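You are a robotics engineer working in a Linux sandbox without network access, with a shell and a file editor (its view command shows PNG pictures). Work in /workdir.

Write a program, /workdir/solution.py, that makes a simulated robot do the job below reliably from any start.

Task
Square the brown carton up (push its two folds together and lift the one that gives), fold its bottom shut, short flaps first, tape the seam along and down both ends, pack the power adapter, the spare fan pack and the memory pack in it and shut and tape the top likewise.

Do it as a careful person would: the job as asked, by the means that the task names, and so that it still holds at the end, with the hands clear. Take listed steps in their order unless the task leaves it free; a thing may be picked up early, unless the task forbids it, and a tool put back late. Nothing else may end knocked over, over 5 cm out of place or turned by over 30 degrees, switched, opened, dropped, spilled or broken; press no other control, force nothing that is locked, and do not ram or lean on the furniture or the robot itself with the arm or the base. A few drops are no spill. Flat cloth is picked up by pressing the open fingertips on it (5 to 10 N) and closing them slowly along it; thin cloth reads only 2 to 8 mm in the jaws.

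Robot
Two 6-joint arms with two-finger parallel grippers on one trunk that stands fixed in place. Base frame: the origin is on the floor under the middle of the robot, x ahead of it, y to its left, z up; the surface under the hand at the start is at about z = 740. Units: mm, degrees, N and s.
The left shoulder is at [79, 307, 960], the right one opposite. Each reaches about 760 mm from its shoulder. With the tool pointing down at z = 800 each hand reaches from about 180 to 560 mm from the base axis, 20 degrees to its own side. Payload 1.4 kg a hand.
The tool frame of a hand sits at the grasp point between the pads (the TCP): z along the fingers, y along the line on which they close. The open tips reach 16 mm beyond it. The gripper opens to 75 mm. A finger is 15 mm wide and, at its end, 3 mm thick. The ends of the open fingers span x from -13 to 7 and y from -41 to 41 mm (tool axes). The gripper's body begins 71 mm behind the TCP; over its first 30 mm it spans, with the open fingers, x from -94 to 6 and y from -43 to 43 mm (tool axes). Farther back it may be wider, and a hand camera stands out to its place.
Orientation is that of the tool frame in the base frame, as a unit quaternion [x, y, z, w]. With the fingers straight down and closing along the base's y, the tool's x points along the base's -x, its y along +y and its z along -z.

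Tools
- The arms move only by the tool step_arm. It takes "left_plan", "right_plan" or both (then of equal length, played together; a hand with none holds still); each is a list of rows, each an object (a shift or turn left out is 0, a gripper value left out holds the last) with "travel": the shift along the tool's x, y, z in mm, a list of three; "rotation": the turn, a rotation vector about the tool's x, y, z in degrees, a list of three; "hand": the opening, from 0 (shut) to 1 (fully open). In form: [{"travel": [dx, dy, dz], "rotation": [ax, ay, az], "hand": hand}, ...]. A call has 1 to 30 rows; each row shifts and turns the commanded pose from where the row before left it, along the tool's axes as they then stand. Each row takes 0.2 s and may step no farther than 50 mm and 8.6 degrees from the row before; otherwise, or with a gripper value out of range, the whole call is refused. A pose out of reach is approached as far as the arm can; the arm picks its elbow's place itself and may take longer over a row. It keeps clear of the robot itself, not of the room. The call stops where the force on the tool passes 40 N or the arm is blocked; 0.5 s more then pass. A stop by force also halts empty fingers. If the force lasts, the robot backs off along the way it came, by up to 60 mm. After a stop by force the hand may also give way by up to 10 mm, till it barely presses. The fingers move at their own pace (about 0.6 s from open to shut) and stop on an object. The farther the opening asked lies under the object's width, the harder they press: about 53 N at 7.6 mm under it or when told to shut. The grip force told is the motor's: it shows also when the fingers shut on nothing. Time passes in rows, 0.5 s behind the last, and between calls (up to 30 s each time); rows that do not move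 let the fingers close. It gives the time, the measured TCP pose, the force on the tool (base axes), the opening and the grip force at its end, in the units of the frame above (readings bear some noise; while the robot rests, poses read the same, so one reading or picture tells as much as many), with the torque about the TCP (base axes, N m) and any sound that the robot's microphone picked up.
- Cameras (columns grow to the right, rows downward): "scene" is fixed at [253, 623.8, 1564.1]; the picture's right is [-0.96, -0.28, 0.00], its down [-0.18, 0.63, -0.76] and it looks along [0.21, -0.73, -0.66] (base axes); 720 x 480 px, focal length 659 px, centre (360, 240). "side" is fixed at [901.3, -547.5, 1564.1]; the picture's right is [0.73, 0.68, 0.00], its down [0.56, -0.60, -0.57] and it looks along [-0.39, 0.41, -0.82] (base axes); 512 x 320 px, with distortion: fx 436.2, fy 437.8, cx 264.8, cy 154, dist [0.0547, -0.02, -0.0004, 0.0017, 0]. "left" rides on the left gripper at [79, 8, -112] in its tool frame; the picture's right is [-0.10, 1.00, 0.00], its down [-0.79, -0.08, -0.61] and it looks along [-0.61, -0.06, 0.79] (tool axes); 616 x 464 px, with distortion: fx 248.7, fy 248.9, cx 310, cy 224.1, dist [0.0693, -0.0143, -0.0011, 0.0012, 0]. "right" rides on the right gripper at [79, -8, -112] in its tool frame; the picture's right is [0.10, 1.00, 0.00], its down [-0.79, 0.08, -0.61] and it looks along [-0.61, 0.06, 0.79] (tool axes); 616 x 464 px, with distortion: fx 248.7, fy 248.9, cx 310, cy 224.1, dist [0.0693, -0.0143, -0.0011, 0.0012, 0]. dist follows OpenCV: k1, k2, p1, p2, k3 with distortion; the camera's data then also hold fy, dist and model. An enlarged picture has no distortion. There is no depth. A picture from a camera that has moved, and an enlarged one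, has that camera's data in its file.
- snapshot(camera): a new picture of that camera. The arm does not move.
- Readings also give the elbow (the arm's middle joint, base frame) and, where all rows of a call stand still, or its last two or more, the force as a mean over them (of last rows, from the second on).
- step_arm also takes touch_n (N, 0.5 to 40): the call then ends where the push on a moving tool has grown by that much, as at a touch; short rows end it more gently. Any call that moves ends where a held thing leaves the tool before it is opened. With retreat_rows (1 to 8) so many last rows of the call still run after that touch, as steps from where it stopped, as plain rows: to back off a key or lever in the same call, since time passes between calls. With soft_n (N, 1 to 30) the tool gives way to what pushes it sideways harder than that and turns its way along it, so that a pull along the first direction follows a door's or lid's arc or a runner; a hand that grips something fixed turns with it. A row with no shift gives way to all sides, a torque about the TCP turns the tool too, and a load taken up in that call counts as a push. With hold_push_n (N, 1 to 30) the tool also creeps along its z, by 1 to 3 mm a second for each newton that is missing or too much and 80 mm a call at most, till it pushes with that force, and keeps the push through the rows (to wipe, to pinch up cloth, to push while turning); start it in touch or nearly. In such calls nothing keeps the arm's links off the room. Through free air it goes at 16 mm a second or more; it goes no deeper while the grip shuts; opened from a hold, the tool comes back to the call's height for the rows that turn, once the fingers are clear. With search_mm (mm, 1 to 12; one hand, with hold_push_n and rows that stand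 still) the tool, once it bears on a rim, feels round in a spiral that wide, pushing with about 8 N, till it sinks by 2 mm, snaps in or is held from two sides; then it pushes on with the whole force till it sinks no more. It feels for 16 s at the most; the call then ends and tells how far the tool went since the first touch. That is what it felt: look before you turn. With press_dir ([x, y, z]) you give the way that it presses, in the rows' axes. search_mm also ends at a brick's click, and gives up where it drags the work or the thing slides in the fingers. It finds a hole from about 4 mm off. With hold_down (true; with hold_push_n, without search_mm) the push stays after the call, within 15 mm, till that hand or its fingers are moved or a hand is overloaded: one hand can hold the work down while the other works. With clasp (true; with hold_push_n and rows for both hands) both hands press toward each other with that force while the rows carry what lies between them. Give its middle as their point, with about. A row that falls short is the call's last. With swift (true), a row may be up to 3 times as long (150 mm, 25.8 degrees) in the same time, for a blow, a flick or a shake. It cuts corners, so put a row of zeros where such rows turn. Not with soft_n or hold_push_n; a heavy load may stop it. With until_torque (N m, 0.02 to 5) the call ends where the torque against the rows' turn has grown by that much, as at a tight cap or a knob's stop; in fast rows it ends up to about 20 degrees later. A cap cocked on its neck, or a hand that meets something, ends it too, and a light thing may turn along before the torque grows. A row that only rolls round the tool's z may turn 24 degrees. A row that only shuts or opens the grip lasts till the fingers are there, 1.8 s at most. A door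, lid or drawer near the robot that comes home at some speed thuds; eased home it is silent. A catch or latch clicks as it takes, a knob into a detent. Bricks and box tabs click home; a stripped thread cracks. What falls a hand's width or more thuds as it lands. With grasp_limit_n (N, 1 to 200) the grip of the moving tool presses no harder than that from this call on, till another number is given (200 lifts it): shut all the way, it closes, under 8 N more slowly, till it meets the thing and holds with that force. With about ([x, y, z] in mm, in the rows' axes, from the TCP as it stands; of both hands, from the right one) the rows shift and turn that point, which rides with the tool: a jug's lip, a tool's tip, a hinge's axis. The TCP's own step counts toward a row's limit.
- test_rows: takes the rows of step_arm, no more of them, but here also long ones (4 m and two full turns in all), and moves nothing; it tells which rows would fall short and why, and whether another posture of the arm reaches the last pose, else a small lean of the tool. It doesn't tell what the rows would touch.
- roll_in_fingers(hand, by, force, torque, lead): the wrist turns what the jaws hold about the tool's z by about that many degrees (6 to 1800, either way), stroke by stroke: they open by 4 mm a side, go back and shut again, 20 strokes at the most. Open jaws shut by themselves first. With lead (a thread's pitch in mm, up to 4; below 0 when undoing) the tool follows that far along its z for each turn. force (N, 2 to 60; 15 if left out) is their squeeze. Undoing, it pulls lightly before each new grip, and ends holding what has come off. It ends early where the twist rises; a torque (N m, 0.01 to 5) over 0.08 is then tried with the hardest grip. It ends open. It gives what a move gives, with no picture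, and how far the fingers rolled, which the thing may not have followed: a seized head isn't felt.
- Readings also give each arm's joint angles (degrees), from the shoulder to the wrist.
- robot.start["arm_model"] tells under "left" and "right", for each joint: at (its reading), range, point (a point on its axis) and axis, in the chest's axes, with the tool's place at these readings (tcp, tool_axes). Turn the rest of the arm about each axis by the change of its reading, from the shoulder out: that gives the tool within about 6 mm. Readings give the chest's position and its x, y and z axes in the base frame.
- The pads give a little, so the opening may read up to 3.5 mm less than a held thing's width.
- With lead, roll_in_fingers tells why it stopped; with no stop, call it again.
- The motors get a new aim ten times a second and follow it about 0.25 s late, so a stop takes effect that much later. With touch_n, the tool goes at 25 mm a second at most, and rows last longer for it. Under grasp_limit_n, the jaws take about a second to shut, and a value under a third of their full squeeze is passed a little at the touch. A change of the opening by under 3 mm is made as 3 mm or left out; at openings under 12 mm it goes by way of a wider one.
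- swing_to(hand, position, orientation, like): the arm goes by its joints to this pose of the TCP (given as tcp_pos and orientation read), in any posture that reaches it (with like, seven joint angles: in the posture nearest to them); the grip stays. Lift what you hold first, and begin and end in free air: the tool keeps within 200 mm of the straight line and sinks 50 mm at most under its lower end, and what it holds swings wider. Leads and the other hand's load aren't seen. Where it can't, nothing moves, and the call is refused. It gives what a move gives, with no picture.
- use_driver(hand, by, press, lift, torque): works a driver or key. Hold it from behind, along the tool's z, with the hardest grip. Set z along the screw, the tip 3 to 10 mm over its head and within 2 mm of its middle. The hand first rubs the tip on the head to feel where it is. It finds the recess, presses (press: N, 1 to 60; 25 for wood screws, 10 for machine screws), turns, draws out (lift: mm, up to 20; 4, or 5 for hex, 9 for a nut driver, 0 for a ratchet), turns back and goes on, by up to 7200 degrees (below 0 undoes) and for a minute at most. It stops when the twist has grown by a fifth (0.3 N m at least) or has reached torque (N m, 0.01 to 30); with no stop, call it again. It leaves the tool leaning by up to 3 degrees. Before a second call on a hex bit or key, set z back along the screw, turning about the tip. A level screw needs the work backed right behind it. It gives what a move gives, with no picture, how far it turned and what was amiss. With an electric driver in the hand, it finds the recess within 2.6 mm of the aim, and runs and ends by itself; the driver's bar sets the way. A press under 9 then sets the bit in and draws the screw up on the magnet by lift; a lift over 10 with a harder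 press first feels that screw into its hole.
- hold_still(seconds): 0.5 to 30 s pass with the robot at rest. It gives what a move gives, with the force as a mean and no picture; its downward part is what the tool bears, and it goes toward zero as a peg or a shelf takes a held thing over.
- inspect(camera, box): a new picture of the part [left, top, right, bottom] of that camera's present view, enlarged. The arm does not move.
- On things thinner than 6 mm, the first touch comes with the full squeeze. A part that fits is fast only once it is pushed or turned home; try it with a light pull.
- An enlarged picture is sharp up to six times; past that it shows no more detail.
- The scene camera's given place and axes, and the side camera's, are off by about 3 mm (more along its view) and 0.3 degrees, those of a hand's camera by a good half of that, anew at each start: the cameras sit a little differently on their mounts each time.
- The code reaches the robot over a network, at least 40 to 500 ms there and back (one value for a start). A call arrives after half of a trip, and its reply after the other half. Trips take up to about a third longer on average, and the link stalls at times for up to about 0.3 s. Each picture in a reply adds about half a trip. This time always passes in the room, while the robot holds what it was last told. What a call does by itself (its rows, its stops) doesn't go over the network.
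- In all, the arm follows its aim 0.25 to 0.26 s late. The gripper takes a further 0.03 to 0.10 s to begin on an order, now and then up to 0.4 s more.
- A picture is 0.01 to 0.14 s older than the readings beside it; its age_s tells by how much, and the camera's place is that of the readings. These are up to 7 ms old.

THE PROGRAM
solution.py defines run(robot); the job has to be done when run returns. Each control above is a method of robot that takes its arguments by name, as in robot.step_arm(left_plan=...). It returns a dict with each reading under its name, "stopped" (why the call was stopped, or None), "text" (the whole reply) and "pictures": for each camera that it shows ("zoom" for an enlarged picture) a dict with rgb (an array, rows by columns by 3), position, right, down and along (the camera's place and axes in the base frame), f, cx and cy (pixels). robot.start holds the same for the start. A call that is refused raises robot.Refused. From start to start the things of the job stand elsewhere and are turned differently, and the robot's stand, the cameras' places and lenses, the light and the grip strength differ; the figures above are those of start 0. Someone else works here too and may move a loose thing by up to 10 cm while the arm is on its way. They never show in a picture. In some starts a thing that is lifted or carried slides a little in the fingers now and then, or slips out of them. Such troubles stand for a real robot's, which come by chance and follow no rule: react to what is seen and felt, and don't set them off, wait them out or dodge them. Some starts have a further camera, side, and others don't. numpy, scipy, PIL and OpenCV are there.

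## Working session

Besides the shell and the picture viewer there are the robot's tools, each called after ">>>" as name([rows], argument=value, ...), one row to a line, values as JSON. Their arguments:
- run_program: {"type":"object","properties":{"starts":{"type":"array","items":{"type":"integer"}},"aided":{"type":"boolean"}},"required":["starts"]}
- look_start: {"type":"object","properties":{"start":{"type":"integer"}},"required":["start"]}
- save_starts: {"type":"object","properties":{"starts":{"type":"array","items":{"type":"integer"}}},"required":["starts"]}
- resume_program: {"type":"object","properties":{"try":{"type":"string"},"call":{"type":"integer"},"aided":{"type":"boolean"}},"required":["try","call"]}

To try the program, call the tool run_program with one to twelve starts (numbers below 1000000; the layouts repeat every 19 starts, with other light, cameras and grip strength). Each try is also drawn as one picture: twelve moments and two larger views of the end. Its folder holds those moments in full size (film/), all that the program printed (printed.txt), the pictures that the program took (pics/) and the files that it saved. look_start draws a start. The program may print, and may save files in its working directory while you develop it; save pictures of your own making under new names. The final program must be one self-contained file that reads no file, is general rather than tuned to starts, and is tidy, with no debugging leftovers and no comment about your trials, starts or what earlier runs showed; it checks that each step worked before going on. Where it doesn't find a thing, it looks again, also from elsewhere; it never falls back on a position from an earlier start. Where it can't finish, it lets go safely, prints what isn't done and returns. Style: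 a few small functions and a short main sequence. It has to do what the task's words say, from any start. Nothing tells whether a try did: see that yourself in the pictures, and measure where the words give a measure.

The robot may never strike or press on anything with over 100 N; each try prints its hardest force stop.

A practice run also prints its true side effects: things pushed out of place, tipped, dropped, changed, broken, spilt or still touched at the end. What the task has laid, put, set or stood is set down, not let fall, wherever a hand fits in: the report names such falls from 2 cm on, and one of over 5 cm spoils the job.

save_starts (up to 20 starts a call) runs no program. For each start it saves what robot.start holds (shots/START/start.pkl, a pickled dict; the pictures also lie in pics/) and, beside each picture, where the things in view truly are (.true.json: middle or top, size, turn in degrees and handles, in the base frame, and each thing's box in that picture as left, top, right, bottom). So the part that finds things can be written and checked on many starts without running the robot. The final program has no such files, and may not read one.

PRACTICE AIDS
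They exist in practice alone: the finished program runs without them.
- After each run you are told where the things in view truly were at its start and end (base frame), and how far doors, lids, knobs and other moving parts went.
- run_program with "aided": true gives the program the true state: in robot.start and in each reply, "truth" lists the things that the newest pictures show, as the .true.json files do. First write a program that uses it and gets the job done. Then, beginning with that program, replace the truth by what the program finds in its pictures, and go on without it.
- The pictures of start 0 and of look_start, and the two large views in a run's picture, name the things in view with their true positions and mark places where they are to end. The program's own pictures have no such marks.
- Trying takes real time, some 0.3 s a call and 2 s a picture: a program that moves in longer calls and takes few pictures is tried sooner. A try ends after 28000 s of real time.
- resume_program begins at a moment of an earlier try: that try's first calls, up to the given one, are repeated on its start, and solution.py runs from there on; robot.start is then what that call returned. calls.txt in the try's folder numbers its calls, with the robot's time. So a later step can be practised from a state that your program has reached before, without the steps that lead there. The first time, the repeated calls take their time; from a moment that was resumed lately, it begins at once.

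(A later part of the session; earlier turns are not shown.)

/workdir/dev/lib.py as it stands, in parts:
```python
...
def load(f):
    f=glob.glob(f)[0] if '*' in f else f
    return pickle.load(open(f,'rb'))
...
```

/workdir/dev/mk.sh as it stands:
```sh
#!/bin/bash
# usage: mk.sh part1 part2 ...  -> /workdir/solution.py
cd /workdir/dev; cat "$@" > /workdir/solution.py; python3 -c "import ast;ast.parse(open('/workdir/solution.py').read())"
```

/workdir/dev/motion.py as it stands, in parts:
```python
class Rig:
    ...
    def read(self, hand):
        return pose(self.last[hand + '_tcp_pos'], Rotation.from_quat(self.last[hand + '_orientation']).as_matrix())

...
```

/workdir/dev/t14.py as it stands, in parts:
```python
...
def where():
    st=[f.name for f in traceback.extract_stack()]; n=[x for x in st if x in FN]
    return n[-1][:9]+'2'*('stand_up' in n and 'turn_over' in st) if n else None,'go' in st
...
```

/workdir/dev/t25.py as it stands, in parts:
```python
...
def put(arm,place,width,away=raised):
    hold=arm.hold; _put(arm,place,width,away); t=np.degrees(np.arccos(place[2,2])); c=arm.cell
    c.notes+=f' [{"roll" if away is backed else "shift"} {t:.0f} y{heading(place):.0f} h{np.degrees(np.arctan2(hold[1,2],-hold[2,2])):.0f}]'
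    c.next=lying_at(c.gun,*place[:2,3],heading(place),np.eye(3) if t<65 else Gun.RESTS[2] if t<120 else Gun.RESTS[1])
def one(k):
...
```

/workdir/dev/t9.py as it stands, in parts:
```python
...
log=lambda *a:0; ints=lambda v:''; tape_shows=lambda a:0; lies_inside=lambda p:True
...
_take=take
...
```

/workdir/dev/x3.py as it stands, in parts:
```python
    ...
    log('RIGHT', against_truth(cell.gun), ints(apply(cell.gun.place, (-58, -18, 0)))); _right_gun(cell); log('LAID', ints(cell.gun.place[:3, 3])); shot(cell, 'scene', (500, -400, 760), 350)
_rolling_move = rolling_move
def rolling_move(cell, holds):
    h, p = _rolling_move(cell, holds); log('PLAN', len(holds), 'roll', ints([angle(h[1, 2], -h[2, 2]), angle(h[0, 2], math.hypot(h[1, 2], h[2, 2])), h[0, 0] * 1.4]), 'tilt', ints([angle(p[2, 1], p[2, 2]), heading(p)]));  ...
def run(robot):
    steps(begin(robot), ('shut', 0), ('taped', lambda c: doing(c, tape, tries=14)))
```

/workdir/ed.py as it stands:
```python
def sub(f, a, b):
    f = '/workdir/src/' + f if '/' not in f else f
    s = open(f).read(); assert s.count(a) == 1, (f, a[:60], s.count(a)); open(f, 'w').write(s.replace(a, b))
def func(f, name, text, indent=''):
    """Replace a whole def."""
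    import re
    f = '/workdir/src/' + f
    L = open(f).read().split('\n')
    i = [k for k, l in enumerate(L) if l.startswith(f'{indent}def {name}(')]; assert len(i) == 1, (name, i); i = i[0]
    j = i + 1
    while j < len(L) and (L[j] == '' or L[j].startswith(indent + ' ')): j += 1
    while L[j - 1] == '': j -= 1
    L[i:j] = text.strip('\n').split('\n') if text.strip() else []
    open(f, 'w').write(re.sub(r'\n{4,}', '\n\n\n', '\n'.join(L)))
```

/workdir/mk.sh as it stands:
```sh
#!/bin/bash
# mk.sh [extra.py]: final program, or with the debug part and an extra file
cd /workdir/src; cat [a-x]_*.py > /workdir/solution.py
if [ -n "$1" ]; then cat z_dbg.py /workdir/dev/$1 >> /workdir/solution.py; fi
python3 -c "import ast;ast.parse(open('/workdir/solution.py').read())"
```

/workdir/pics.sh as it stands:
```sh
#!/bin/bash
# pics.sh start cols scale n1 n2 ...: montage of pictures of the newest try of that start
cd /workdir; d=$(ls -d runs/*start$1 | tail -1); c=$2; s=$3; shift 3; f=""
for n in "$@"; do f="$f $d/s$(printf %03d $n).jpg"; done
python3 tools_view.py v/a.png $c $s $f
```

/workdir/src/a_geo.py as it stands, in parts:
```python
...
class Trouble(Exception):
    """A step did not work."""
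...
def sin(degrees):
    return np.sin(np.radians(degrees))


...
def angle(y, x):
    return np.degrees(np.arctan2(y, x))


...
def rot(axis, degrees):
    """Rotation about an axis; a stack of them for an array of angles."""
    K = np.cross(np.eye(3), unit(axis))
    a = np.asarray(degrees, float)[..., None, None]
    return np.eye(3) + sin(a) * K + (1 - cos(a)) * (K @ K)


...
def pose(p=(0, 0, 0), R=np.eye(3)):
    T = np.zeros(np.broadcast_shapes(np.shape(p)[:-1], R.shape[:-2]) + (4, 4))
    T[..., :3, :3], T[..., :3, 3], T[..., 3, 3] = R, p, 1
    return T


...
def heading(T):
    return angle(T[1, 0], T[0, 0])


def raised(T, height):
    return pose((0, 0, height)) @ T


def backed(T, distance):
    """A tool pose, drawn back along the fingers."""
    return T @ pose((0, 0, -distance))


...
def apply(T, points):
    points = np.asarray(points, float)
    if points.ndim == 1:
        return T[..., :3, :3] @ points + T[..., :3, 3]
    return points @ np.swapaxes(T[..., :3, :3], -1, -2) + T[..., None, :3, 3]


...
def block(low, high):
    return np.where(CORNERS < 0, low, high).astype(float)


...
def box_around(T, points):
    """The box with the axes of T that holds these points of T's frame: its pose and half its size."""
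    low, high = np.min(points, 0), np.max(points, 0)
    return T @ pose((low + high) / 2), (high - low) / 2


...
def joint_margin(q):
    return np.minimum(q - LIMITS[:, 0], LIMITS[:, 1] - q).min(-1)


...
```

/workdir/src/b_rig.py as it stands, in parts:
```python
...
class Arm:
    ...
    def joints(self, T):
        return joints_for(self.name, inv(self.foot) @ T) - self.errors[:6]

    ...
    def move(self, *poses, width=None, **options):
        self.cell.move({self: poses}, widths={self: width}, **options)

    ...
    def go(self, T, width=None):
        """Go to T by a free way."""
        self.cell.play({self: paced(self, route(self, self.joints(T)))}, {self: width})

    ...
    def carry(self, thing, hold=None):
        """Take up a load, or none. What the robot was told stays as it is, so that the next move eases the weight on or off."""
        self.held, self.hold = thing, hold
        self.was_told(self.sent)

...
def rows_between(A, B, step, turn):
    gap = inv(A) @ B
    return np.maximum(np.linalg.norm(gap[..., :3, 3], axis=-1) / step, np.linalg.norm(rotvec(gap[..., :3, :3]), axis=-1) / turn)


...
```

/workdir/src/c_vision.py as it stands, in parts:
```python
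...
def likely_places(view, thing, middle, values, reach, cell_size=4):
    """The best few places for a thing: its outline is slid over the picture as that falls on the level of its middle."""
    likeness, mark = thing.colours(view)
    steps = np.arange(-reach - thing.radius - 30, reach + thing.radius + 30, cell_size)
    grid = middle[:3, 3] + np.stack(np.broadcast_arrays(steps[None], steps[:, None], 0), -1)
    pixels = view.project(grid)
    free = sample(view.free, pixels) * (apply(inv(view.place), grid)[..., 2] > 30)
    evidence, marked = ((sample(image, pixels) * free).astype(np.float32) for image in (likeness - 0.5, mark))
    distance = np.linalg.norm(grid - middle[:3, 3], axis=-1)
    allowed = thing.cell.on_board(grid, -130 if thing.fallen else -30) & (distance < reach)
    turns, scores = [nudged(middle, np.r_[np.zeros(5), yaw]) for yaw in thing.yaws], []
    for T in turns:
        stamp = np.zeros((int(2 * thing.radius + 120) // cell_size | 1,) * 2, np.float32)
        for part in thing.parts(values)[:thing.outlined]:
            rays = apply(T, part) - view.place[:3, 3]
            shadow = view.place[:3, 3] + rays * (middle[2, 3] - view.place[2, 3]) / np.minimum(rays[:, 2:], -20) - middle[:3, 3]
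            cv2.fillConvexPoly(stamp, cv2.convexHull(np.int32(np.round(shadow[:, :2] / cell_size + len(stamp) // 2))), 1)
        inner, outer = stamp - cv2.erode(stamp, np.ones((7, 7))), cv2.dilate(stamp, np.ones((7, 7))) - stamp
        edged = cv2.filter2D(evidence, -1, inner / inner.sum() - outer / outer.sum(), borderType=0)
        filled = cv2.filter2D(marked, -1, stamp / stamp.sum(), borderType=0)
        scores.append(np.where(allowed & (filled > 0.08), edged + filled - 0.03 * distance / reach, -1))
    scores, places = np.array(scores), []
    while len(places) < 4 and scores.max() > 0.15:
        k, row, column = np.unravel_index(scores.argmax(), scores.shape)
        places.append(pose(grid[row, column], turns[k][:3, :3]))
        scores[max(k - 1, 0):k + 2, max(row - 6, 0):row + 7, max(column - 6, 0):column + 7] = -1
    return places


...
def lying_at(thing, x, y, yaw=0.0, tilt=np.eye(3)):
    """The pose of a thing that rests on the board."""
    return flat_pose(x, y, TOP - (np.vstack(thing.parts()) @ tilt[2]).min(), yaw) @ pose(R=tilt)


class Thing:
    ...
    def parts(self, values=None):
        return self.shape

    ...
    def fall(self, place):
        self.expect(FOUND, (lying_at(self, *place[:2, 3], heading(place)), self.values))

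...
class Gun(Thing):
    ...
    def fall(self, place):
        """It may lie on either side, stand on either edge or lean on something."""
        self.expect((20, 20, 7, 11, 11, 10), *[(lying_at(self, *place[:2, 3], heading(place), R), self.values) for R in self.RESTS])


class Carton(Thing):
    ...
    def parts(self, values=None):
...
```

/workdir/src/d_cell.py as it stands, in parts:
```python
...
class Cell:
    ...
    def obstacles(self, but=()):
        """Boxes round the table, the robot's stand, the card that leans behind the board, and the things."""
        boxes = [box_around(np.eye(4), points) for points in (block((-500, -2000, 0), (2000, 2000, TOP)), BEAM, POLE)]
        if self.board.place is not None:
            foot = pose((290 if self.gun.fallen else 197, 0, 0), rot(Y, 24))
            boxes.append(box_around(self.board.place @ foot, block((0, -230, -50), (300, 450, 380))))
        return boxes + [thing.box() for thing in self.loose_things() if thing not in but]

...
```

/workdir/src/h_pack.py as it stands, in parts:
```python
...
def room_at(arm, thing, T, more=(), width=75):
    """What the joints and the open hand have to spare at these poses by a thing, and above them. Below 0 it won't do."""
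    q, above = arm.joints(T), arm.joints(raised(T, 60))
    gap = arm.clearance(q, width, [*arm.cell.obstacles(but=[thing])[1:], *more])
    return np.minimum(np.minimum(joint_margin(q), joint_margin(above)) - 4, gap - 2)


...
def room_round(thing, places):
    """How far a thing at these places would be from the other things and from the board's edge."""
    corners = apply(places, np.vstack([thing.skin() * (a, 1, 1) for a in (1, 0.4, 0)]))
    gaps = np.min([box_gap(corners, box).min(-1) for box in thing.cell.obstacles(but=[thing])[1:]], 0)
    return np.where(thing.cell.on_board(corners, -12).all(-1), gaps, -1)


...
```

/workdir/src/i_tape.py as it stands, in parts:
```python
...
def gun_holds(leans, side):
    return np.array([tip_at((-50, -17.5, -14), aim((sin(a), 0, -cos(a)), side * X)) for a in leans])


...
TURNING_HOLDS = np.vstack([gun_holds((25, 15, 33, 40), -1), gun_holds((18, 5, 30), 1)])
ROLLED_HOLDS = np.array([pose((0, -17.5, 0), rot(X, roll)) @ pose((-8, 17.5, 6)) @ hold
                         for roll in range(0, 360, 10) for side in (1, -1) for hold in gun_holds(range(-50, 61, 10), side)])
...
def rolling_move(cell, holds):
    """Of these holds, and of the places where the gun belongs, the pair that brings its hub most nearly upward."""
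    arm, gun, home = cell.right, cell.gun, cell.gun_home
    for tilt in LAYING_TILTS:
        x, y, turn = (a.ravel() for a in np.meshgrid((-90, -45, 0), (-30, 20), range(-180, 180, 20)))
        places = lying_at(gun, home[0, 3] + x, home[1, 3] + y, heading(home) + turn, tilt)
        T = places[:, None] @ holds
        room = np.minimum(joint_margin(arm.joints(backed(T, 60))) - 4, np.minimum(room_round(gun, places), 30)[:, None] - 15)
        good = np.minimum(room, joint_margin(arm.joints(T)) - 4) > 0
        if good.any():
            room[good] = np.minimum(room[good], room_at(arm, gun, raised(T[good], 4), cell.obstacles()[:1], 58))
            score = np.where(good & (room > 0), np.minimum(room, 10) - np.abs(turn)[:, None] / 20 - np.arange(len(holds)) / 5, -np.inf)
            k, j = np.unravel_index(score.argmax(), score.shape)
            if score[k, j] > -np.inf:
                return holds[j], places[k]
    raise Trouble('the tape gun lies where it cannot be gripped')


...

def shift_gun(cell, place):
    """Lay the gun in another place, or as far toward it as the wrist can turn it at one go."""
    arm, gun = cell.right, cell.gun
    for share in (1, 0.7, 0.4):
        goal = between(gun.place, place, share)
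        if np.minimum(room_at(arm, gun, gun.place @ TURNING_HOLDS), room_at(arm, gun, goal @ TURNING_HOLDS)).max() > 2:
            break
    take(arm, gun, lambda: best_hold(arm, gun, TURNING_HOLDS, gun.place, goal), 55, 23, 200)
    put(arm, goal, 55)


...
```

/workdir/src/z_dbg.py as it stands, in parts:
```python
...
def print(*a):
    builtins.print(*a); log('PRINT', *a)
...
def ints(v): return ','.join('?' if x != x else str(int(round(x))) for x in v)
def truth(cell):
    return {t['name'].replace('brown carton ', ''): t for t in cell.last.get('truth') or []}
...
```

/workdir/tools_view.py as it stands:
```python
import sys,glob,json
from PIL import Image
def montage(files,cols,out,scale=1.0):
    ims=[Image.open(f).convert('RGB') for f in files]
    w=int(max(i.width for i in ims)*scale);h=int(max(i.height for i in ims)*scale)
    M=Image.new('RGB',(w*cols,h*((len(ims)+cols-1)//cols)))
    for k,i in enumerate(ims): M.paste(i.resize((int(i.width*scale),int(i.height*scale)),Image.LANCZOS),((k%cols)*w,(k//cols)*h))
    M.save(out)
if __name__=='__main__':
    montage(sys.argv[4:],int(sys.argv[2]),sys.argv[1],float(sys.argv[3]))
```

View /workdir/v/a.png

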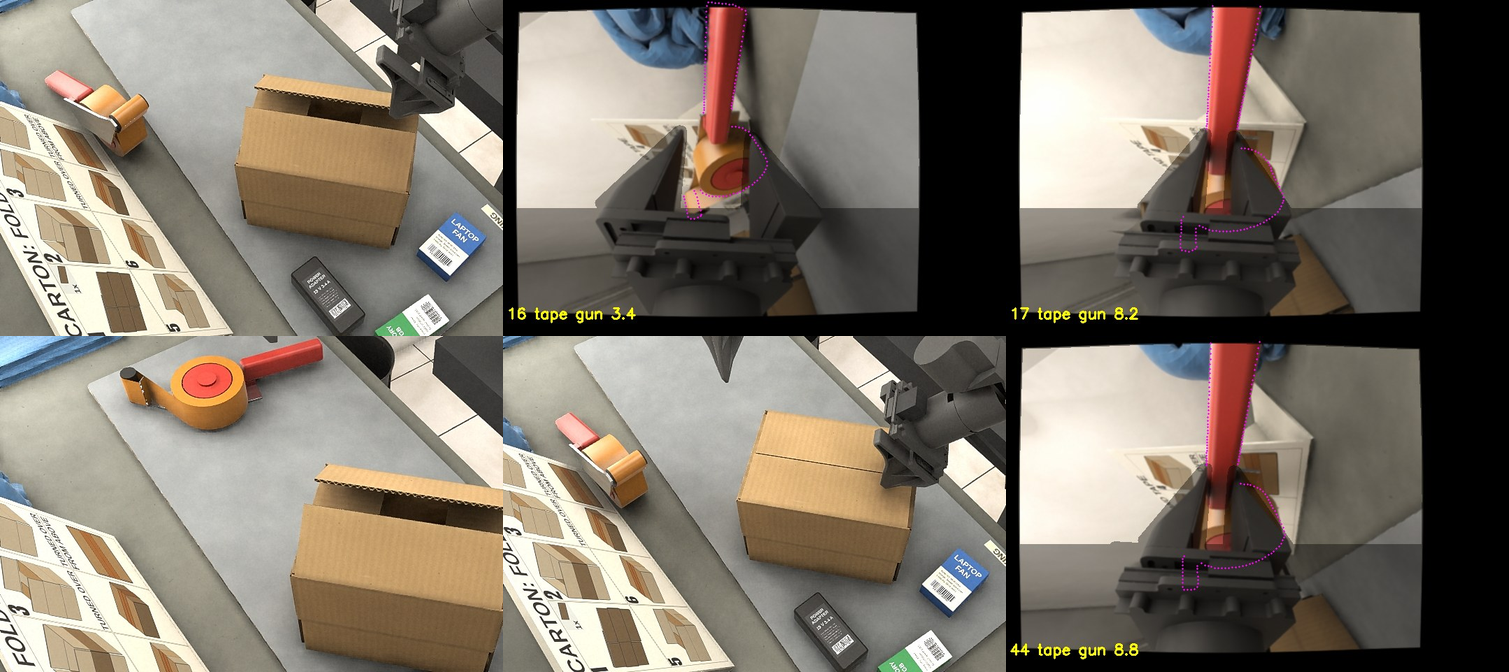

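```bash
cd /workdir && python3 - <<'EOF'
exec(open('/workdir/ed.py').read())
s=open('/workdir/src/i_tape.py').read()
a=s.index('ROLLED_HOLDS = '); b=s.index('def shift_gun')
s=s[:a]+'''ROLLS = np.arange(0, 360, 10)
LAYING_TILTS = [rot(Y, min(21 * sin(roll), 0)) @ rot(X, roll) for roll in (0, -12, 12, -25, 25, -40, 40, -55, -90, -100, 180)]


def rolled_holds(rolls):
    """Holds all round the gun's handle."""
    holds = np.vstack([gun_holds(range(-50, 61, 10), side) for side in (1, -1)])
    return np.vstack([pose((0, -17.5, 0), rot(X, roll)) @ pose((-8, 17.5, 6)) @ holds for roll in rolls])


def laying(cell, holds):
    """Which of these holds, the earlier the better, can lay the gun on the board with its hub most nearly upward, and where."""
    arm, gun, home = cell.right, cell.gun, cell.gun_home
    x, y, turn = (a.ravel() for a in np.meshgrid((-90, -45, 0), (-30, 20), range(-180, 180, 20)))
    for tilt in LAYING_TILTS:
        places = lying_at(gun, home[0, 3] + x, home[1, 3] + y, heading(home) + turn, tilt)
        T = places[:, None] @ holds
        room = np.minimum(joint_margin(arm.joints(np.array([T, backed(T, 60)]))).min(0) - 4, room_round(gun, places)[:, None] - 15)
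        if (room > 0).any():
            room[room > 0] = np.minimum(room[room > 0], room_at(arm, gun, T[room > 0], cell.obstacles()[:1], 58))
        if (room > 0).any():
            score = np.minimum(room, 10) - 1000 * (room <= 0) - np.abs(turn)[:, None] / 20 - np.arange(len(holds)) / 5
            k, best = np.unravel_index(score.argmax(), score.shape)
            return best, places[k]
    raise Trouble('the tape gun lies where it cannot be gripped')


def right_gun(cell):
    """Take the fallen gun by its handle and roll it toward its proper side. Let go aslant, it sinks down on that side.

    The jaws may meet the handle askew: they turn it till its nearest faces lie between them."""
    arm, gun, grips, seats = cell.right, cell.gun, rolled_holds(ROLLS), rolled_holds(90 * np.round(ROLLS / 90))
    ground = box_around(np.eye(4), block((0, -2000, 0), (2000, 2000, apply(gun.place, np.vstack(gun.parts()))[:, 2].min() - 3)))
    T = gun.place @ grips
    room = np.minimum(room_at(arm, gun, T, [ground, box_around(gun.place, gun.parts()[0])], 58), joint_margin(arm.joints(backed(T, 60))) - 4)
    order = np.argsort(rows_between(grips, seats, 100, 4) - np.minimum(room, 10))
    order = order[room[order] > np.clip(room.max() - 5, -4, 2)][:150]
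    best, place = laying(cell, seats[order])
    take(arm, gun, lambda: grips[order[best]], 58, 23, 200, backed)
    arm.carry(gun, seats[order[best]])
    arm.move(raised(arm.aim, 45), step=12)
    arm.go(raised(place @ arm.hold, 50))
    put(arm, place, 70, backed)
    gun.fall(place)


'''+s[b:]
open('/workdir/src/i_tape.py','w').write(s)
sub('c_vision.py','''        inner, outer = stamp - cv2.erode(stamp, np.ones((7, 7))), cv2.dilate(stamp, np.ones((7, 7))) - stamp
        edged = cv2.filter2D(evidence, -1, inner / inner.sum() - outer / outer.sum(), borderType=0)
        filled = cv2.filter2D(marked, -1, stamp / stamp.sum(), borderType=0)
''','''        areas = stamp, stamp - cv2.erode(stamp, np.ones((7, 7))), cv2.dilate(stamp, np.ones((7, 7))) - stamp
        whole, inner, outer = (area / max(area.sum(), 1) for area in areas)
        edged, filled = cv2.filter2D(evidence, -1, inner - outer, borderType=0), cv2.filter2D(marked, -1, whole, borderType=0)
''')
s=open('/workdir/dev/x3.py').read()
a=s.index('_rolling_move = '); b=s.index('def run(')
s=s[:a]+'''_take = take
def take(arm, thing, ch, *a):
    h = ch(); log('PLAN grip', ints([angle(h[1, 2], -h[2, 2]), angle(h[0, 2], math.hypot(h[1, 2], h[2, 2])), h[0, 0] * 1.4])); _take(arm, thing, ch, *a)
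    if thing.fallen: log('PLAN width', arm.width, 'tilt', truth(arm.cell).get('red tape gun', {}).get('tilt'))
_laying = laying
def laying(cell, holds):
    k, p = _laying(cell, holds); log('PLAN', len(holds), 'tilt', ints([angle(p[2, 1], p[2, 2]), heading(p)])); return k, p
'''+s[b:]
open('/workdir/dev/x3.py','w').write(s)
EOF
OMP_NUM_THREADS=1 python3 dev/t25.py 0 1 2 3 4 5 6 7 8 9 12 13 16 19 21 24 31 32 36 38 2>&1 | cut -c1-200 | sed 's/the tape gun lies where it cannot be gripped/NOGRIP/; s/\[shift 0 y6 h[-0-9]*\]/S/; s/handle//'
sed 's/@DROPS@/[9.5, 2.5, 13.5, 19.5, 24.5]/' dev/x3.py > dev/x3a.py; ./mk.sh x3a.py
```

```text
0 a3  529,-494 y-174 [roll 25 y26 h-90] S OK 1s
1 a1  724,-478 y162 NOGRIP ['right_gun', 'laying'] 0s
2 a3  234,-417 y57 [roll 25 y-14 h-90] S OK 1s
3 a3  372,-288 y-8 [roll 25 y6 h-90] OK 1s
4 a3  621,-252 y-25 [roll 25 y6 h-90] OK 1s
5 a2  658,-200 y-77 [roll 26 y-34 h90] S OK 1s
6 a1  391,-280 y-45 [roll 25 y6 h-90] OK 1s
7 a4  602,-64 y-99 [roll 26 y146 h90] [shift 0 y48 h0] S OK 2s
8 a3  657,-401 y104 [roll 25 y26 h-90] S OK 1s
9 a1  712,-94 y130 NOGRIP ['right_gun', 'laying'] 0s
12 a2  693,-374 y-115 [roll 26 y-54 h90] S OK 1s
13 a4  670,-47 y-86 [roll 26 y-34 h90] S OK 2s
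16 a1  575,-420 y-55 [roll 180 y6 h180] [roll 99 y-74 h180] [roll 26 y-14 h90] S OK 3s
19 a2  767,-358 y-158 NOGRIP ['right_gun', 'laying'] 0s
21 a1  363,-455 y163 [roll 99 y-54 h180] [roll 26 y-14 h90] S OK 3s
24 a1  676,-341 y159 [roll 99 y146 h180] [roll 0 y66 h0] S OK 2s
31 a1  626,-501 y-162 [roll 99 y146 h180] [roll 99 y146 h180] [roll 99 y146 h180] [roll 99 y146 h180] [roll 99 y146 h180] [roll 99 y146 h180] [roll 99 y146 h180] the tape gun is not back in its 
32 a4  677,-14 y168 NOGRIP ['right_gun', 'laying'] 0s
36 a1  483,-248 y13 NOGRIP ['right_gun', 'laying'] 0s
38 a0  761,-533 y121 NOGRIP ['right_gun', 'laying'] 0s
```

>>> resume_program(try="081_start54", call=188, aided=true)

```text
start 54: the program ran to its end; ended at 960 s after 198 calls; force stops 0; side effects: none; picture: runs/083_start54/film.png
truly, at the start (base frame, mm): brown carton middle [529.0, -128.0, 750.0], turned -95.0 degrees; power adapter middle [643.0, 33.0, 763.0], turned -86.0 degrees; brown carton inside top [490.0, -125.0, 826.0], turned -95.0 degrees; spare fan pack middle [667.0, 137.0, 761.0], turned 150.0 degrees; memory pack middle [549.0, 171.0, 758.0], turned -50.0 degrees; brown carton front bottom flap middle [446.0, -121.0, 750.0], turned to 0.0 degrees (shut 90.0, open 0.0); brown carton left bottom flap middle [453.0, -86.0, 756.0], turned to 0.0 degrees (shut 90.0, open 0.0); brown carton back bottom flap middle [432.0, -270.0, 759.0], turned to 0.0 degrees (shut 90.0, open 0.0); brown carton right bottom flap middle [433.0, -305.0, 752.0], turned to -0.0 degrees (shut 90.0, open 0.0); brown carton left wall middle [532.0, -93.0, 756.0], turned to 2.0 degrees (shut 90.0, open 0.0); brown carton back wall middle [515.0, -277.0, 759.0], turned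 to 178.0 degrees (shut 90.0, open 0.0); brown carton right wall middle [512.0, -313.0, 752.0], turned to 2.0 degrees (shut 90.0, open 0.0); grey work board middle [554.0, -230.0, 744.0], turned -89.0 degrees; brown carton left top flap middle [612.0, -100.0, 756.0], turned to 0.0 degrees (shut 90.0, open 0.0); brown carton front top flap middle [613.0, -136.0, 750.0], turned to 0.0 degrees (shut 90.0, open 0.0); brown carton back top flap middle [599.0, -285.0, 759.0], turned to 0.0 degrees (shut 90.0, open 0.0)
truly, at the end (base frame, mm): brown carton middle [436.0, -137.0, 869.0], turned -45.0 degrees; power adapter middle [430.0, 157.0, 763.0], turned -168.0 degrees; brown carton inside top [490.0, -83.0, 909.0], turned -45.0 degrees; spare fan pack middle [653.0, 179.0, 761.0], turned 72.0 degrees; memory pack middle [533.0, 152.0, 758.0], turned 9.0 degrees; brown carton front bottom flap middle [457.0, -115.0, 938.0], turned to 53.2 degrees (shut 90.0, open 0.0); brown carton front top flap middle [436.0, -136.0, 786.0], turned to 0.7 degrees (shut 90.0, open 0.0); brown carton right bottom flap middle [542.0, -135.0, 913.0], turned to 87.2 degrees (shut 90.0, open 0.0); brown carton right wall middle [569.0, -162.0, 869.0], turned to 89.8 degrees (shut 90.0, open 0.0); grey work board middle [554.0, -230.0, 744.0], turned -89.0 degrees; brown carton left bottom flap middle [438.0, -30.0, 908.0], turned to 94.6 degrees (shut 90.0, open 0.0); brown carton right top flap middle [569.0, -162.0, 790.0], turned to -0.0 degrees (shut 90.0, open 0.0); brown carton back bottom flap middle [524.0, -50.0, 939.0], turned to 52.1 degrees (shut 90.0, open 0.0); brown carton left wall middle [412.0, -3.0, 869.0], turned to 89.8 degrees (shut 90.0, open 0.0)
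truly, parts that move: brown carton front bottom flap turns from 90 (shut) to 0 (open) degrees: 0 at the start, -3.1 to 90.5 on the way, 53.2 at the end; brown carton left bottom flap turns from 90 (shut) to 0 (open) degrees: 0 at the start, 0 to 172 on the way, 94.6 at the end; brown carton back bottom flap turns from 90 (shut) to 0 (open) degrees: 0 at the start, -11.8 to 90.3 on the way, 52.1 at the end; brown carton right bottom flap turns from 90 (shut) to 0 (open) degrees: -0 at the start, -0 to 101.9 on the way, 87.2 at the end; brown carton left wall turns from 90 (shut) to 0 (open) degrees: 2 at the start, 2 to 135 on the way, 89.8 at the end; brown carton back wall turns from 90 (shut) to 0 (open) degrees: 178 at the start, 45 to 178 on the way, 90.2 at the end; brown carton right wall turns from 90 (shut) to 0 (open) degrees: 2 at the start, 2 to 135 on the way, 89.8 at the end; brown carton left top flap turns from 90 (shut) to 0 (open) degrees: 0 at the start, 0 to 0 on the way, 0 at the end
Trouble: the tape gun slipped out of the right hand.
Trouble: the tape gun lies where it cannot be gripped.
Trouble: the tape gun lies where it cannot be gripped.
Trouble: the tape gun lies where it cannot be gripped.
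Trouble: the tape gun lies where it cannot be gripped.
Trouble: the tape gun lies where it cannot be gripped.
Trouble: the tape gun lies where it cannot be gripped.
Trouble: the tape gun lies where it cannot be gripped.
Trouble: the tape gun lies where it cannot be gripped.
Trouble: the tape gun lies where it cannot be gripped.
Trouble: the tape gun lies where it cannot be gripped.
Trouble: the tape gun lies where it cannot be gripped.
Trouble: the tape gun lies where it cannot be gripped.
Trouble: the tape gun lies where it cannot be gripped.
```

```bash
cd /workdir && grep -E "DROP|TROUBLE|RIGHT|PLAN|LAID|HOLD|shot|gun|STATE|Error" runs/083_start54/log.txt | grep -v PRINT | cut -c1-130 | sed 's/tape gun //' | sed -n '7,22p'; ./pics.sh 54 3 0.7 $(grep -m1 -o "shot[0-9]*" runs/083_start54/log.txt | cut -c5-) 16 17
```

```text
see5 scene NO
see6 right 1.00/151 d0.7 err -3,-3,0 -0.4
see10 right 0.95/75 d7.6 err -1,-2,2 -5.8
HOLD 1,1,-2 0,0,-1
DROP 585,-165,1165 0.0
   shot11
TROUBLE the slipped out of the right hand < lose_hold send roll lay_tape
see13 right 0.78/108 d4.1 at [ 802.  -326.4  771.6] y102
see14 right 0.86/108 d3.3 err -4,0,3 -0.8 tilt 1/0 h -4,-1,3 g0
see15 right 0.88/112 d3.4 err -3,-1,3 -0.5 tilt 1/0 h -2,-1,3 g0
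RIGHT err -3,-1,3 -0.5 tilt 1/0 h -2,-1,3 g0 834,-381,772
TROUBLE the lies where it cannot be gripped < laying laying right_gun right_gun return_gun take_gun tape
see17 right 0.90/126 d2.5 err -4,0,3 -0.8 tilt 1/0 h -3,-1,3 g0
see18 right 0.90/127 d2.4 err -4,0,3 -0.8 tilt 1/0 h -4,-1,4 g0
RIGHT err -4,0,3 -0.8 tilt 1/0 h -4,-1,4 g0 833,-381,772
TROUBLE the lies where it cannot be gripped < laying laying right_gun right_gun return_gun take_gun tape
```

View /workdir/v/a.png

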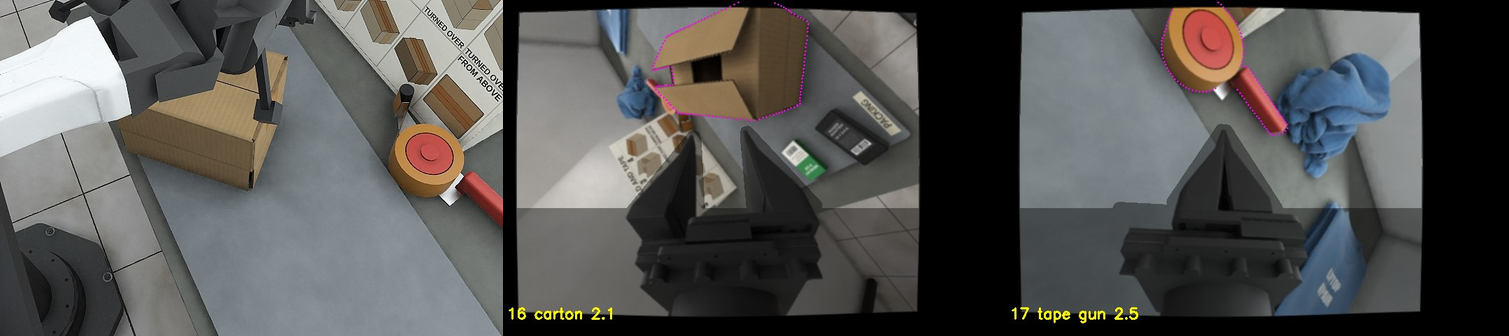

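```bash
cd /workdir && cat > dev/t28.py <<'EOF'
import sys; A=sys.argv[1:]
exec(open('/workdir/dev/t25.py').read().split("if __name__")[0])
_l=laying
def laying(cell,holds):
    print(cell.gun.place[:3,3],heading(cell.gun.place).round(),collections.Counter(np.round(angle(holds[:,1,2],-holds[:,2,2])).astype(int).tolist()), cell.board.place[:2,3]); return _l(cell,holds)
for k in A: print(one(int(k))[:100])
EOF
OMP_NUM_THREADS=1 python3 dev/t28.py 31 | cut -c1-150 | head -4
```

```text
[ 572.9 -499.4  774. ] -162.0 Counter({180: 4}) [ 449. -248.]
[ 445.  -586.   797.2] 146.0 Counter({180: 3}) [ 449. -248.]
[ 445.  -586.   797.2] 146.0 Counter({180: 3}) [ 449. -248.]
[ 445.  -586.   797.2] 146.0 Counter({180: 3}) [ 449. -248.]
```

```bash
cd /workdir && python3 - <<'EOF'
exec(open('/workdir/ed.py').read())
sub('i_tape.py',"np.meshgrid((-90, -45, 0), (-30, 20), range","np.meshgrid((-100, -60, -20), (0, 50, 100), range")
sub('i_tape.py',"np.abs(turn)[:, None] / 20","(np.abs(turn) + 2 * x - y)[:, None] / 20")
EOF
OMP_NUM_THREADS=1 python3 dev/t25.py $(seq 0 59) 2>&1 | cut -c1-200 | sed 's/the tape gun lies where it cannot be gripped/NOGRIP/; s/\[shift 0 y6 h[-0-9]*\]/S/; s/handle//' | awk '/OK/{n++; if (gsub(/roll/,"roll")>1) print; next}{print}END{print n " OK"}'; ./mk.sh x3a.py
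```

```text
/workdir/dev/t25.py:7: RuntimeWarning: invalid value encountered in arccos
  hold=arm.hold; _put(arm,place,width,away); t=np.degrees(np.arccos(place[2,2])); c=arm.cell
/workdir/dev/t25.py:7: RuntimeWarning: invalid value encountered in arccos
  hold=arm.hold; _put(arm,place,width,away); t=np.degrees(np.arccos(place[2,2])); c=arm.cell
0 a3  529,-494 y-174 [roll 25 y86 h-90] [shift 0 y30 h0] [shift nan y6 h0] [roll 99 y-74 h180] [roll 26 y-74 h90] S OK 4s
1 a1  724,-478 y162 NOGRIP ['right_gun', 'laying'] 0s
9 a1  712,-94 y130 NOGRIP ['right_gun', 'laying'] 0s
16 a1  575,-420 y-55 [roll 180 y-54 h180] [roll 99 y-74 h180] [roll 26 y-74 h90] S OK 3s
17 a3  316,-195 y-47 [roll 25 y86 h-90] [shift 0 y30 h0] [shift nan y6 h0] [roll 99 y-54 h180] [roll 26 y-34 h90] S OK 4s
19 a2  767,-358 y-158 NOGRIP ['right_gun', 'laying'] 0s
21 a1  363,-455 y163 [roll 99 y-34 h180] [roll 26 y-14 h90] NOGRIP ['shift_gun', 'take', 'take'] 2s
24 a1  676,-341 y159 [roll 99 y-154 h180] [roll 26 y-114 h90] S OK 3s
25 a1  270,-358 y-48 [roll 99 y-94 h180] [roll 26 y-54 h90] S OK 2s
28 a2  807,-111 y-168 NOGRIP ['right_gun', 'laying'] 0s
31 a1  626,-501 y-162 [roll 99 y-54 h180] [roll 26 y-54 h90] S OK 2s
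32 a4  677,-14 y168 NOGRIP ['right_gun', 'laying'] 0s
36 a1  483,-248 y13 NOGRIP ['right_gun', 'laying'] 0s
38 a0  761,-533 y121 NOGRIP ['right_gun', 'laying'] 0s
40 a1  234,-490 y49 [roll 99 y-34 h180] [roll 26 y-14 h90] NOGRIP ['shift_gun', 'take', 'take'] 2s
43 a1  406,-562 y122 [roll 99 y-154 h180] [roll 26 y-114 h90] S OK 2s
46 a1  579,-500 y47 [roll 99 y-94 h180] [roll 26 y-54 h90] S OK 2s
47 a0  736,-233 y-143 NOGRIP ['right_gun', 'laying'] 0s
48 a0  326,-486 y-9 [shift nan y6 h0] [roll 99 y-74 h180] [roll 26 y-94 h90] S OK 2s
50 a3  662,-271 y-62 [roll 25 y86 h-90] [shift 0 y30 h0] [shift nan y6 h0] [roll 99 y-54 h180] [roll 26 y-54 h90] S OK 4s
51 a1  514,-341 y-100 [roll 99 y-54 h180] [roll 26 y-74 h90] S OK 2s
52 a4  540,5 y-37 the right hand cannot get a view of the tape gun ['find', 'viewpoint'] 0s
54 a1  568,-486 y28 [roll 99 y-74 h180] [roll 26 y-74 h90] S OK 2s
56 a1  486,-414 y38 [roll 99 y-74 h180] [roll 26 y-54 h90] S OK 2s
58 a1  687,-350 y-105 [roll 180 y-54 h180] [roll 99 y-54 h180] [roll 26 y-54 h90] S OK 2s
59 a3  503,-426 y-44 [roll 25 y-14 h-90] NOGRIP ['shift_gun', 'take', 'take'] 1s
48 OK
```

>>> resume_program(try="081_start44", call=185, aided=true)

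```text
start 44: the program ran to its end; ended at 2040 s after 762 calls; force stops 0; side effects: none; picture: runs/084_start44/film.png
truly, at the start (base frame, mm): brown carton middle [380.0, -255.0, 750.0], turned -90.0 degrees; power adapter middle [502.0, -68.0, 763.0], turned -87.0 degrees; brown carton inside top [340.0, -255.0, 826.0], turned -90.0 degrees; spare fan pack middle [301.0, -81.0, 761.0], turned 83.0 degrees; memory pack middle [468.0, 81.0, 758.0], turned -47.0 degrees; brown carton back bottom flap middle [296.0, -405.0, 759.0], turned to 0.0 degrees (shut 90.0, open 0.0); brown carton back wall middle [380.0, -405.0, 759.0], turned to 178.0 degrees (shut 90.0, open 0.0); brown carton front bottom flap middle [296.0, -255.0, 750.0], turned to 0.0 degrees (shut 90.0, open 0.0); grey work board middle [410.0, -330.0, 744.0], turned -90.0 degrees; brown carton left bottom flap middle [300.0, -220.0, 756.0], turned to 0.0 degrees (shut 90.0, open 0.0); brown carton back top flap middle [464.0, -405.0, 759.0], turned to 0.0 degrees (shut 90.0, open 0.0); brown carton left wall middle [380.0, -220.0, 756.0], turned to 2.0 degrees (shut 90.0, open 0.0); brown carton front top flap middle [464.0, -255.0, 750.0], turned to 0.0 degrees (shut 90.0, open 0.0); brown carton left top flap middle [460.0, -220.0, 756.0], turned to 0.0 degrees (shut 90.0, open 0.0); red tape gun middle [406.0, -638.0, 777.0], turned 6.0 degrees; carton leaflet middle [731.0, -260.0, 873.0], turned -96.0 degrees
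truly, at the end (base frame, mm): brown carton middle [381.0, -221.0, 869.0], turned -45.0 degrees; power adapter middle [530.0, -17.0, 763.0], turned -177.0 degrees; brown carton inside top [435.0, -166.0, 909.0], turned -45.0 degrees; spare fan pack middle [339.0, 31.0, 761.0], turned 97.0 degrees; memory pack middle [462.0, 81.0, 758.0], turned -92.0 degrees; brown carton front bottom flap middle [408.0, -194.0, 915.0], turned to 90.3 degrees (shut 90.0, open 0.0); brown carton right bottom flap middle [489.0, -219.0, 911.0], turned to 90.0 degrees (shut 90.0, open 0.0); grey work board middle [411.0, -331.0, 744.0], turned -90.0 degrees; brown carton front top flap middle [381.0, -221.0, 786.0], turned to 0.3 degrees (shut 90.0, open 0.0); brown carton right wall middle [515.0, -246.0, 869.0], turned to 88.9 degrees (shut 90.0, open 0.0); brown carton left bottom flap middle [384.0, -116.0, 907.0], turned to 95.6 degrees (shut 90.0, open 0.0); brown carton back bottom flap middle [464.0, -141.0, 915.0], turned to 90.3 degrees (shut 90.0, open 0.0); brown carton right top flap middle [515.0, -246.0, 790.0], turned to 1.0 degrees (shut 90.0, open 0.0); brown carton left wall middle [357.0, -88.0, 869.0], turned to 88.9 degrees (shut 90.0, open 0.0); brown carton back wall middle [491.0, -114.0, 869.0], turned to 91.1 degrees (shut 90.0, open 0.0); brown carton left top flap middle [357.0, -88.0, 790.0], turned to -0.0 degrees (shut 90.0, open 0.0)
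truly, parts that move: brown carton back bottom flap turns from 90 (shut) to 0 (open) degrees: 0 at the start, 0 to 90.3 on the way, 90.3 at the end; brown carton back wall turns from 90 (shut) to 0 (open) degrees: 178 at the start, 90.4 to 178 on the way, 91.1 at the end; brown carton front bottom flap turns from 90 (shut) to 0 (open) degrees: 0 at the start, 0 to 90.3 on the way, 90.3 at the end; brown carton left bottom flap turns from 90 (shut) to 0 (open) degrees: 0 at the start, 0 to 95.8 on the way, 95.6 at the end; brown carton back top flap turns from 90 (shut) to 0 (open) degrees: 0 at the start, -0.1 to 1.2 on the way, 0.9 at the end; brown carton left wall turns from 90 (shut) to 0 (open) degrees: 2 at the start, 2 to 89.6 on the way, 88.9 at the end; brown carton front top flap turns from 90 (shut) to 0 (open) degrees: 0 at the start, 0 to 2 on the way, 0.3 at the end; brown carton left top flap turns from 90 (shut) to 0 (open) degrees: 0 at the start, 0 to 0 on the way, -0 at the end
Trouble: the tape gun slipped out of the right hand.
Trouble: the tape gun slipped out of the right hand.
Trouble: the tape gun slipped out of the right hand.
Trouble: the tape gun slipped out of the right hand.
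Trouble: the tape gun is not found.
Trouble: the tape gun is not found.
Trouble: the tape gun lies where it cannot be gripped.
Trouble: the tape gun is not found.
Trouble: the tape gun lies where it cannot be gripped.
Trouble: the tape gun is not found.
Trouble: the tape gun lies where it cannot be gripped.
Trouble: the tape gun is not found.
Trouble: the tape gun is not found.
Trouble: the tape gun lies where it cannot be gripped.
```

```bash
cd /workdir && L=runs/084_start44/log.txt; grep -E "DROP|TROUBLE|RIGHT|PLAN|LAID|shot|STATE|Error|TAPE" $L | grep -v "PRINT\|PLAN grip 0,18" | cut -c1-110 | sed 's/tape gun //' | head -60; grep -A30 "^DROP" $L | tail -31 | grep -E "see|shot" | cut -c1-100 | head -12; ./pics.sh 44 4 0.6 $(grep -A1 ^DROP $L | grep -o "shot[0-9]*" | cut -c5-)
```

```text
PLAN grip 0,25,-1
DROP 522,-236,1158 0.0
   shot11
TROUBLE the slipped out of the right hand < lose_hold send roll lay_tape
TAPE right 141,91,71,53,52,50
RIGHT err -2,1,4 0.2 tilt 91/90 h -3,1,5 g0 703,-504,792
PLAN 9 tilt 0,66
PLAN grip 10,-30,1
PLAN width 21.8 tilt 81
LAID 307,-539,777
   shot18
PLAN grip 0,30,1
PLAN width 21.8 tilt 1
PLAN grip 0,25,-1
DROP 586,-296,1091 0.0
   shot35
TROUBLE the slipped out of the right hand < lose_hold send roll lay_tape
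TAPE right 143,92,71,50,52,51
RIGHT err -3,2,8 -0.0 tilt 91/90 h -4,1,8 g0 689,-505,793
PLAN 22 tilt 0,66
PLAN grip 20,-20,1
PLAN width 21.8 tilt 72
LAID 307,-539,777
   shot42
PLAN grip 0,30,1
PLAN width 21.8 tilt 3
PLAN grip 0,25,-1
DROP 401,-137,1057 0.0
   shot59
TROUBLE the slipped out of the right hand < lose_hold send roll lay_tape
TAPE right 1,38,62,53,50,49
TAPE left 2,1,1,6,4,4
TAPE left 1,2,0,5,4,4
TAPE left 1,0,2,10,4,9
RIGHT err 0,1,0 0.6 tilt 175/176 h 0,0,-2 g0 406,-502,770
PLAN 26 tilt -100,-74
PLAN grip 180,-30,1
PLAN width 21.8 tilt 175
LAID 307,-539,777
   shot72
RIGHT err 2,1,-2 0.5 tilt 90/90 h 3,1,-2 g0 299,-488,791
PLAN 66 tilt 0,66
PLAN grip 40,10,1
PLAN width 21.8 tilt 51
LAID 307,-539,777
   shot78
PLAN grip 0,30,1
PLAN width 21.8 tilt 0
PLAN grip 0,25,-1
DROP 275,20,1088 0.0
   shot95
TROUBLE the slipped out of the right hand < lose_hold send roll lay_tape
TAPE right 37,41,62,50,51,50
TAPE left 62,54,45,6,5,5
TAPE left 80,70,62,5,6,6
TAPE left 65,51,40,10,8,7
TROUBLE the is not found < find return_gun take_gun tape doing steps
TAPE right 38,40,63,48,49,48
TAPE left 63,54,46,6,4,6
TAPE left 83,74,67,6,8,7
   shot95
see96 left carton 0.84/103 d2.4 err 0,-2,0,-1 T 1,96,90,90,90 E 1,90,90,90,92
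see97 right carton 0.84/115 d2.8 err 0,1,0,0 T 1,96,90,90,90 E 1,90,90,90,92
see98 left carton 0.78/88 d3.1 err 0,-2,0,-1 T 1,96,90,90,90 E 1,90,90,90,92
see99 left carton 0.88/105 d2.6 err 0,-2,0,0 T 1,96,90,90,90 E 1,90,90,90,92
see100 left carton 0.88/91 d2.3 err 1,-2,0,0 T 1,96,90,90,90 E 1,90,90,90,92
see101 right tape gun 0.88/30 d18.8 err 18,-30,-27 -39.5 tilt 179/21 h 60,-116,-57 g1
see102 right tape gun 0.63/43 d5.3 err -59,-45,-26 -14.2 tilt 180/21 h -203,-147,-56 g1
see103 scene tape gun NO
see104 right tape gun 0.96/23 d6.0 err 14,-47,-26 28.1 tilt 180/21 h 44,-167,-56 g0
see105 right tape gun NO
see106 scene tape gun 0.84/27 d30.3 err 29,-39,3 29.1 tilt 130/21 h 62,-153,-28 g0
```

View /workdir/v/a.png

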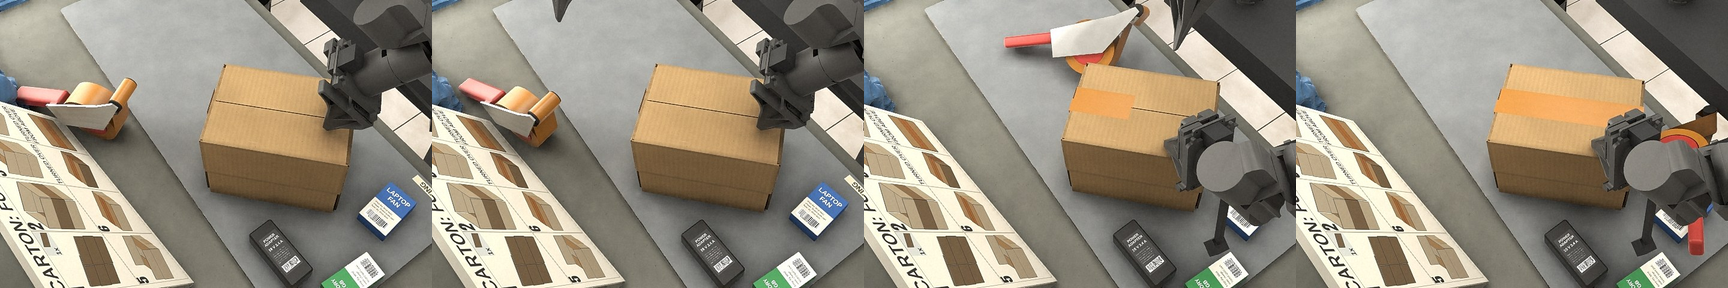

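```bash
cd /workdir && L=runs/084_start44/log.txt; grep -E "^see1(0[1-9]|1[0-9]) " $L | cut -c1-100 | sed 's/tape gun //' | tail -13; grep RIGHT $L | tail -4; ./pics.sh 44 4 0.6 101 102 103 104 105 107 108 110; python3 - <<'EOF'
import pickle
for n in range(101,112):
    d=pickle.load(open(f'/workdir/runs/084_start44/s{n:03d}.pkl','rb')); t=[t for t in d['state']['cell']['last'].get('truth') or [] if 'gun' in t['name']]
    if t: print({k:t[0][k] for k in ('centre','yaw','tilt','handles')}); break
EOF
```

```text
see107 right NO
see108 right NO
see109 scene 0.83/25 d31.0 at [340.7 -49.5 804.5] y164
see110 right NO
see111 right NO
see112 scene 0.90/27 d29.0 err 32,-35,4 34.5 tilt 130/21 h 69,-140,-29 g0
see113 left carton 0.83/84 d4.0 err 0,-2,0,-1 T 1,96,90,90,90 E 1,90,90,90,92
see114 right carton 0.76/107 d2.9 err 0,1,0,0 T 1,96,90,90,90 E 1,90,90,90,93
see115 left carton 0.71/62 d5.1 err 0,-1,0,-1 T 1,96,90,90,90 E 1,90,90,90,92
see116 left carton 0.82/86 d2.8 err 0,-2,0,-1 T 1,96,90,90,90 E 1,90,90,90,92
see117 left carton 0.86/78 d2.7 err 1,-1,0,0 T 1,96,90,90,90 E 1,90,90,90,92
see118 right 0.63/38 d16.5 err 17,-43,-1 36.0 tilt 131/21 h 54,-146,-22 g0
see119 right NO
RIGHT err -3,2,8 -0.0 tilt 91/90 h -4,1,8 g0 689,-505,793
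RIGHT err 0,1,0 0.6 tilt 175/176 h 0,0,-2 g0 406,-502,770
RIGHT err 2,1,-2 0.5 tilt 90/90 h 3,1,-2 g0 299,-488,791
RIGHT err -10,-60,-15 42.3 tilt 3/21 h -52,-228,-50 g0 312,-131,783
{'centre': [309.0, -12.0, 801.0], 'yaw': -137.0, 'tilt': 21, 'handles': [[362.0, 61.0, 831.0]]}
```

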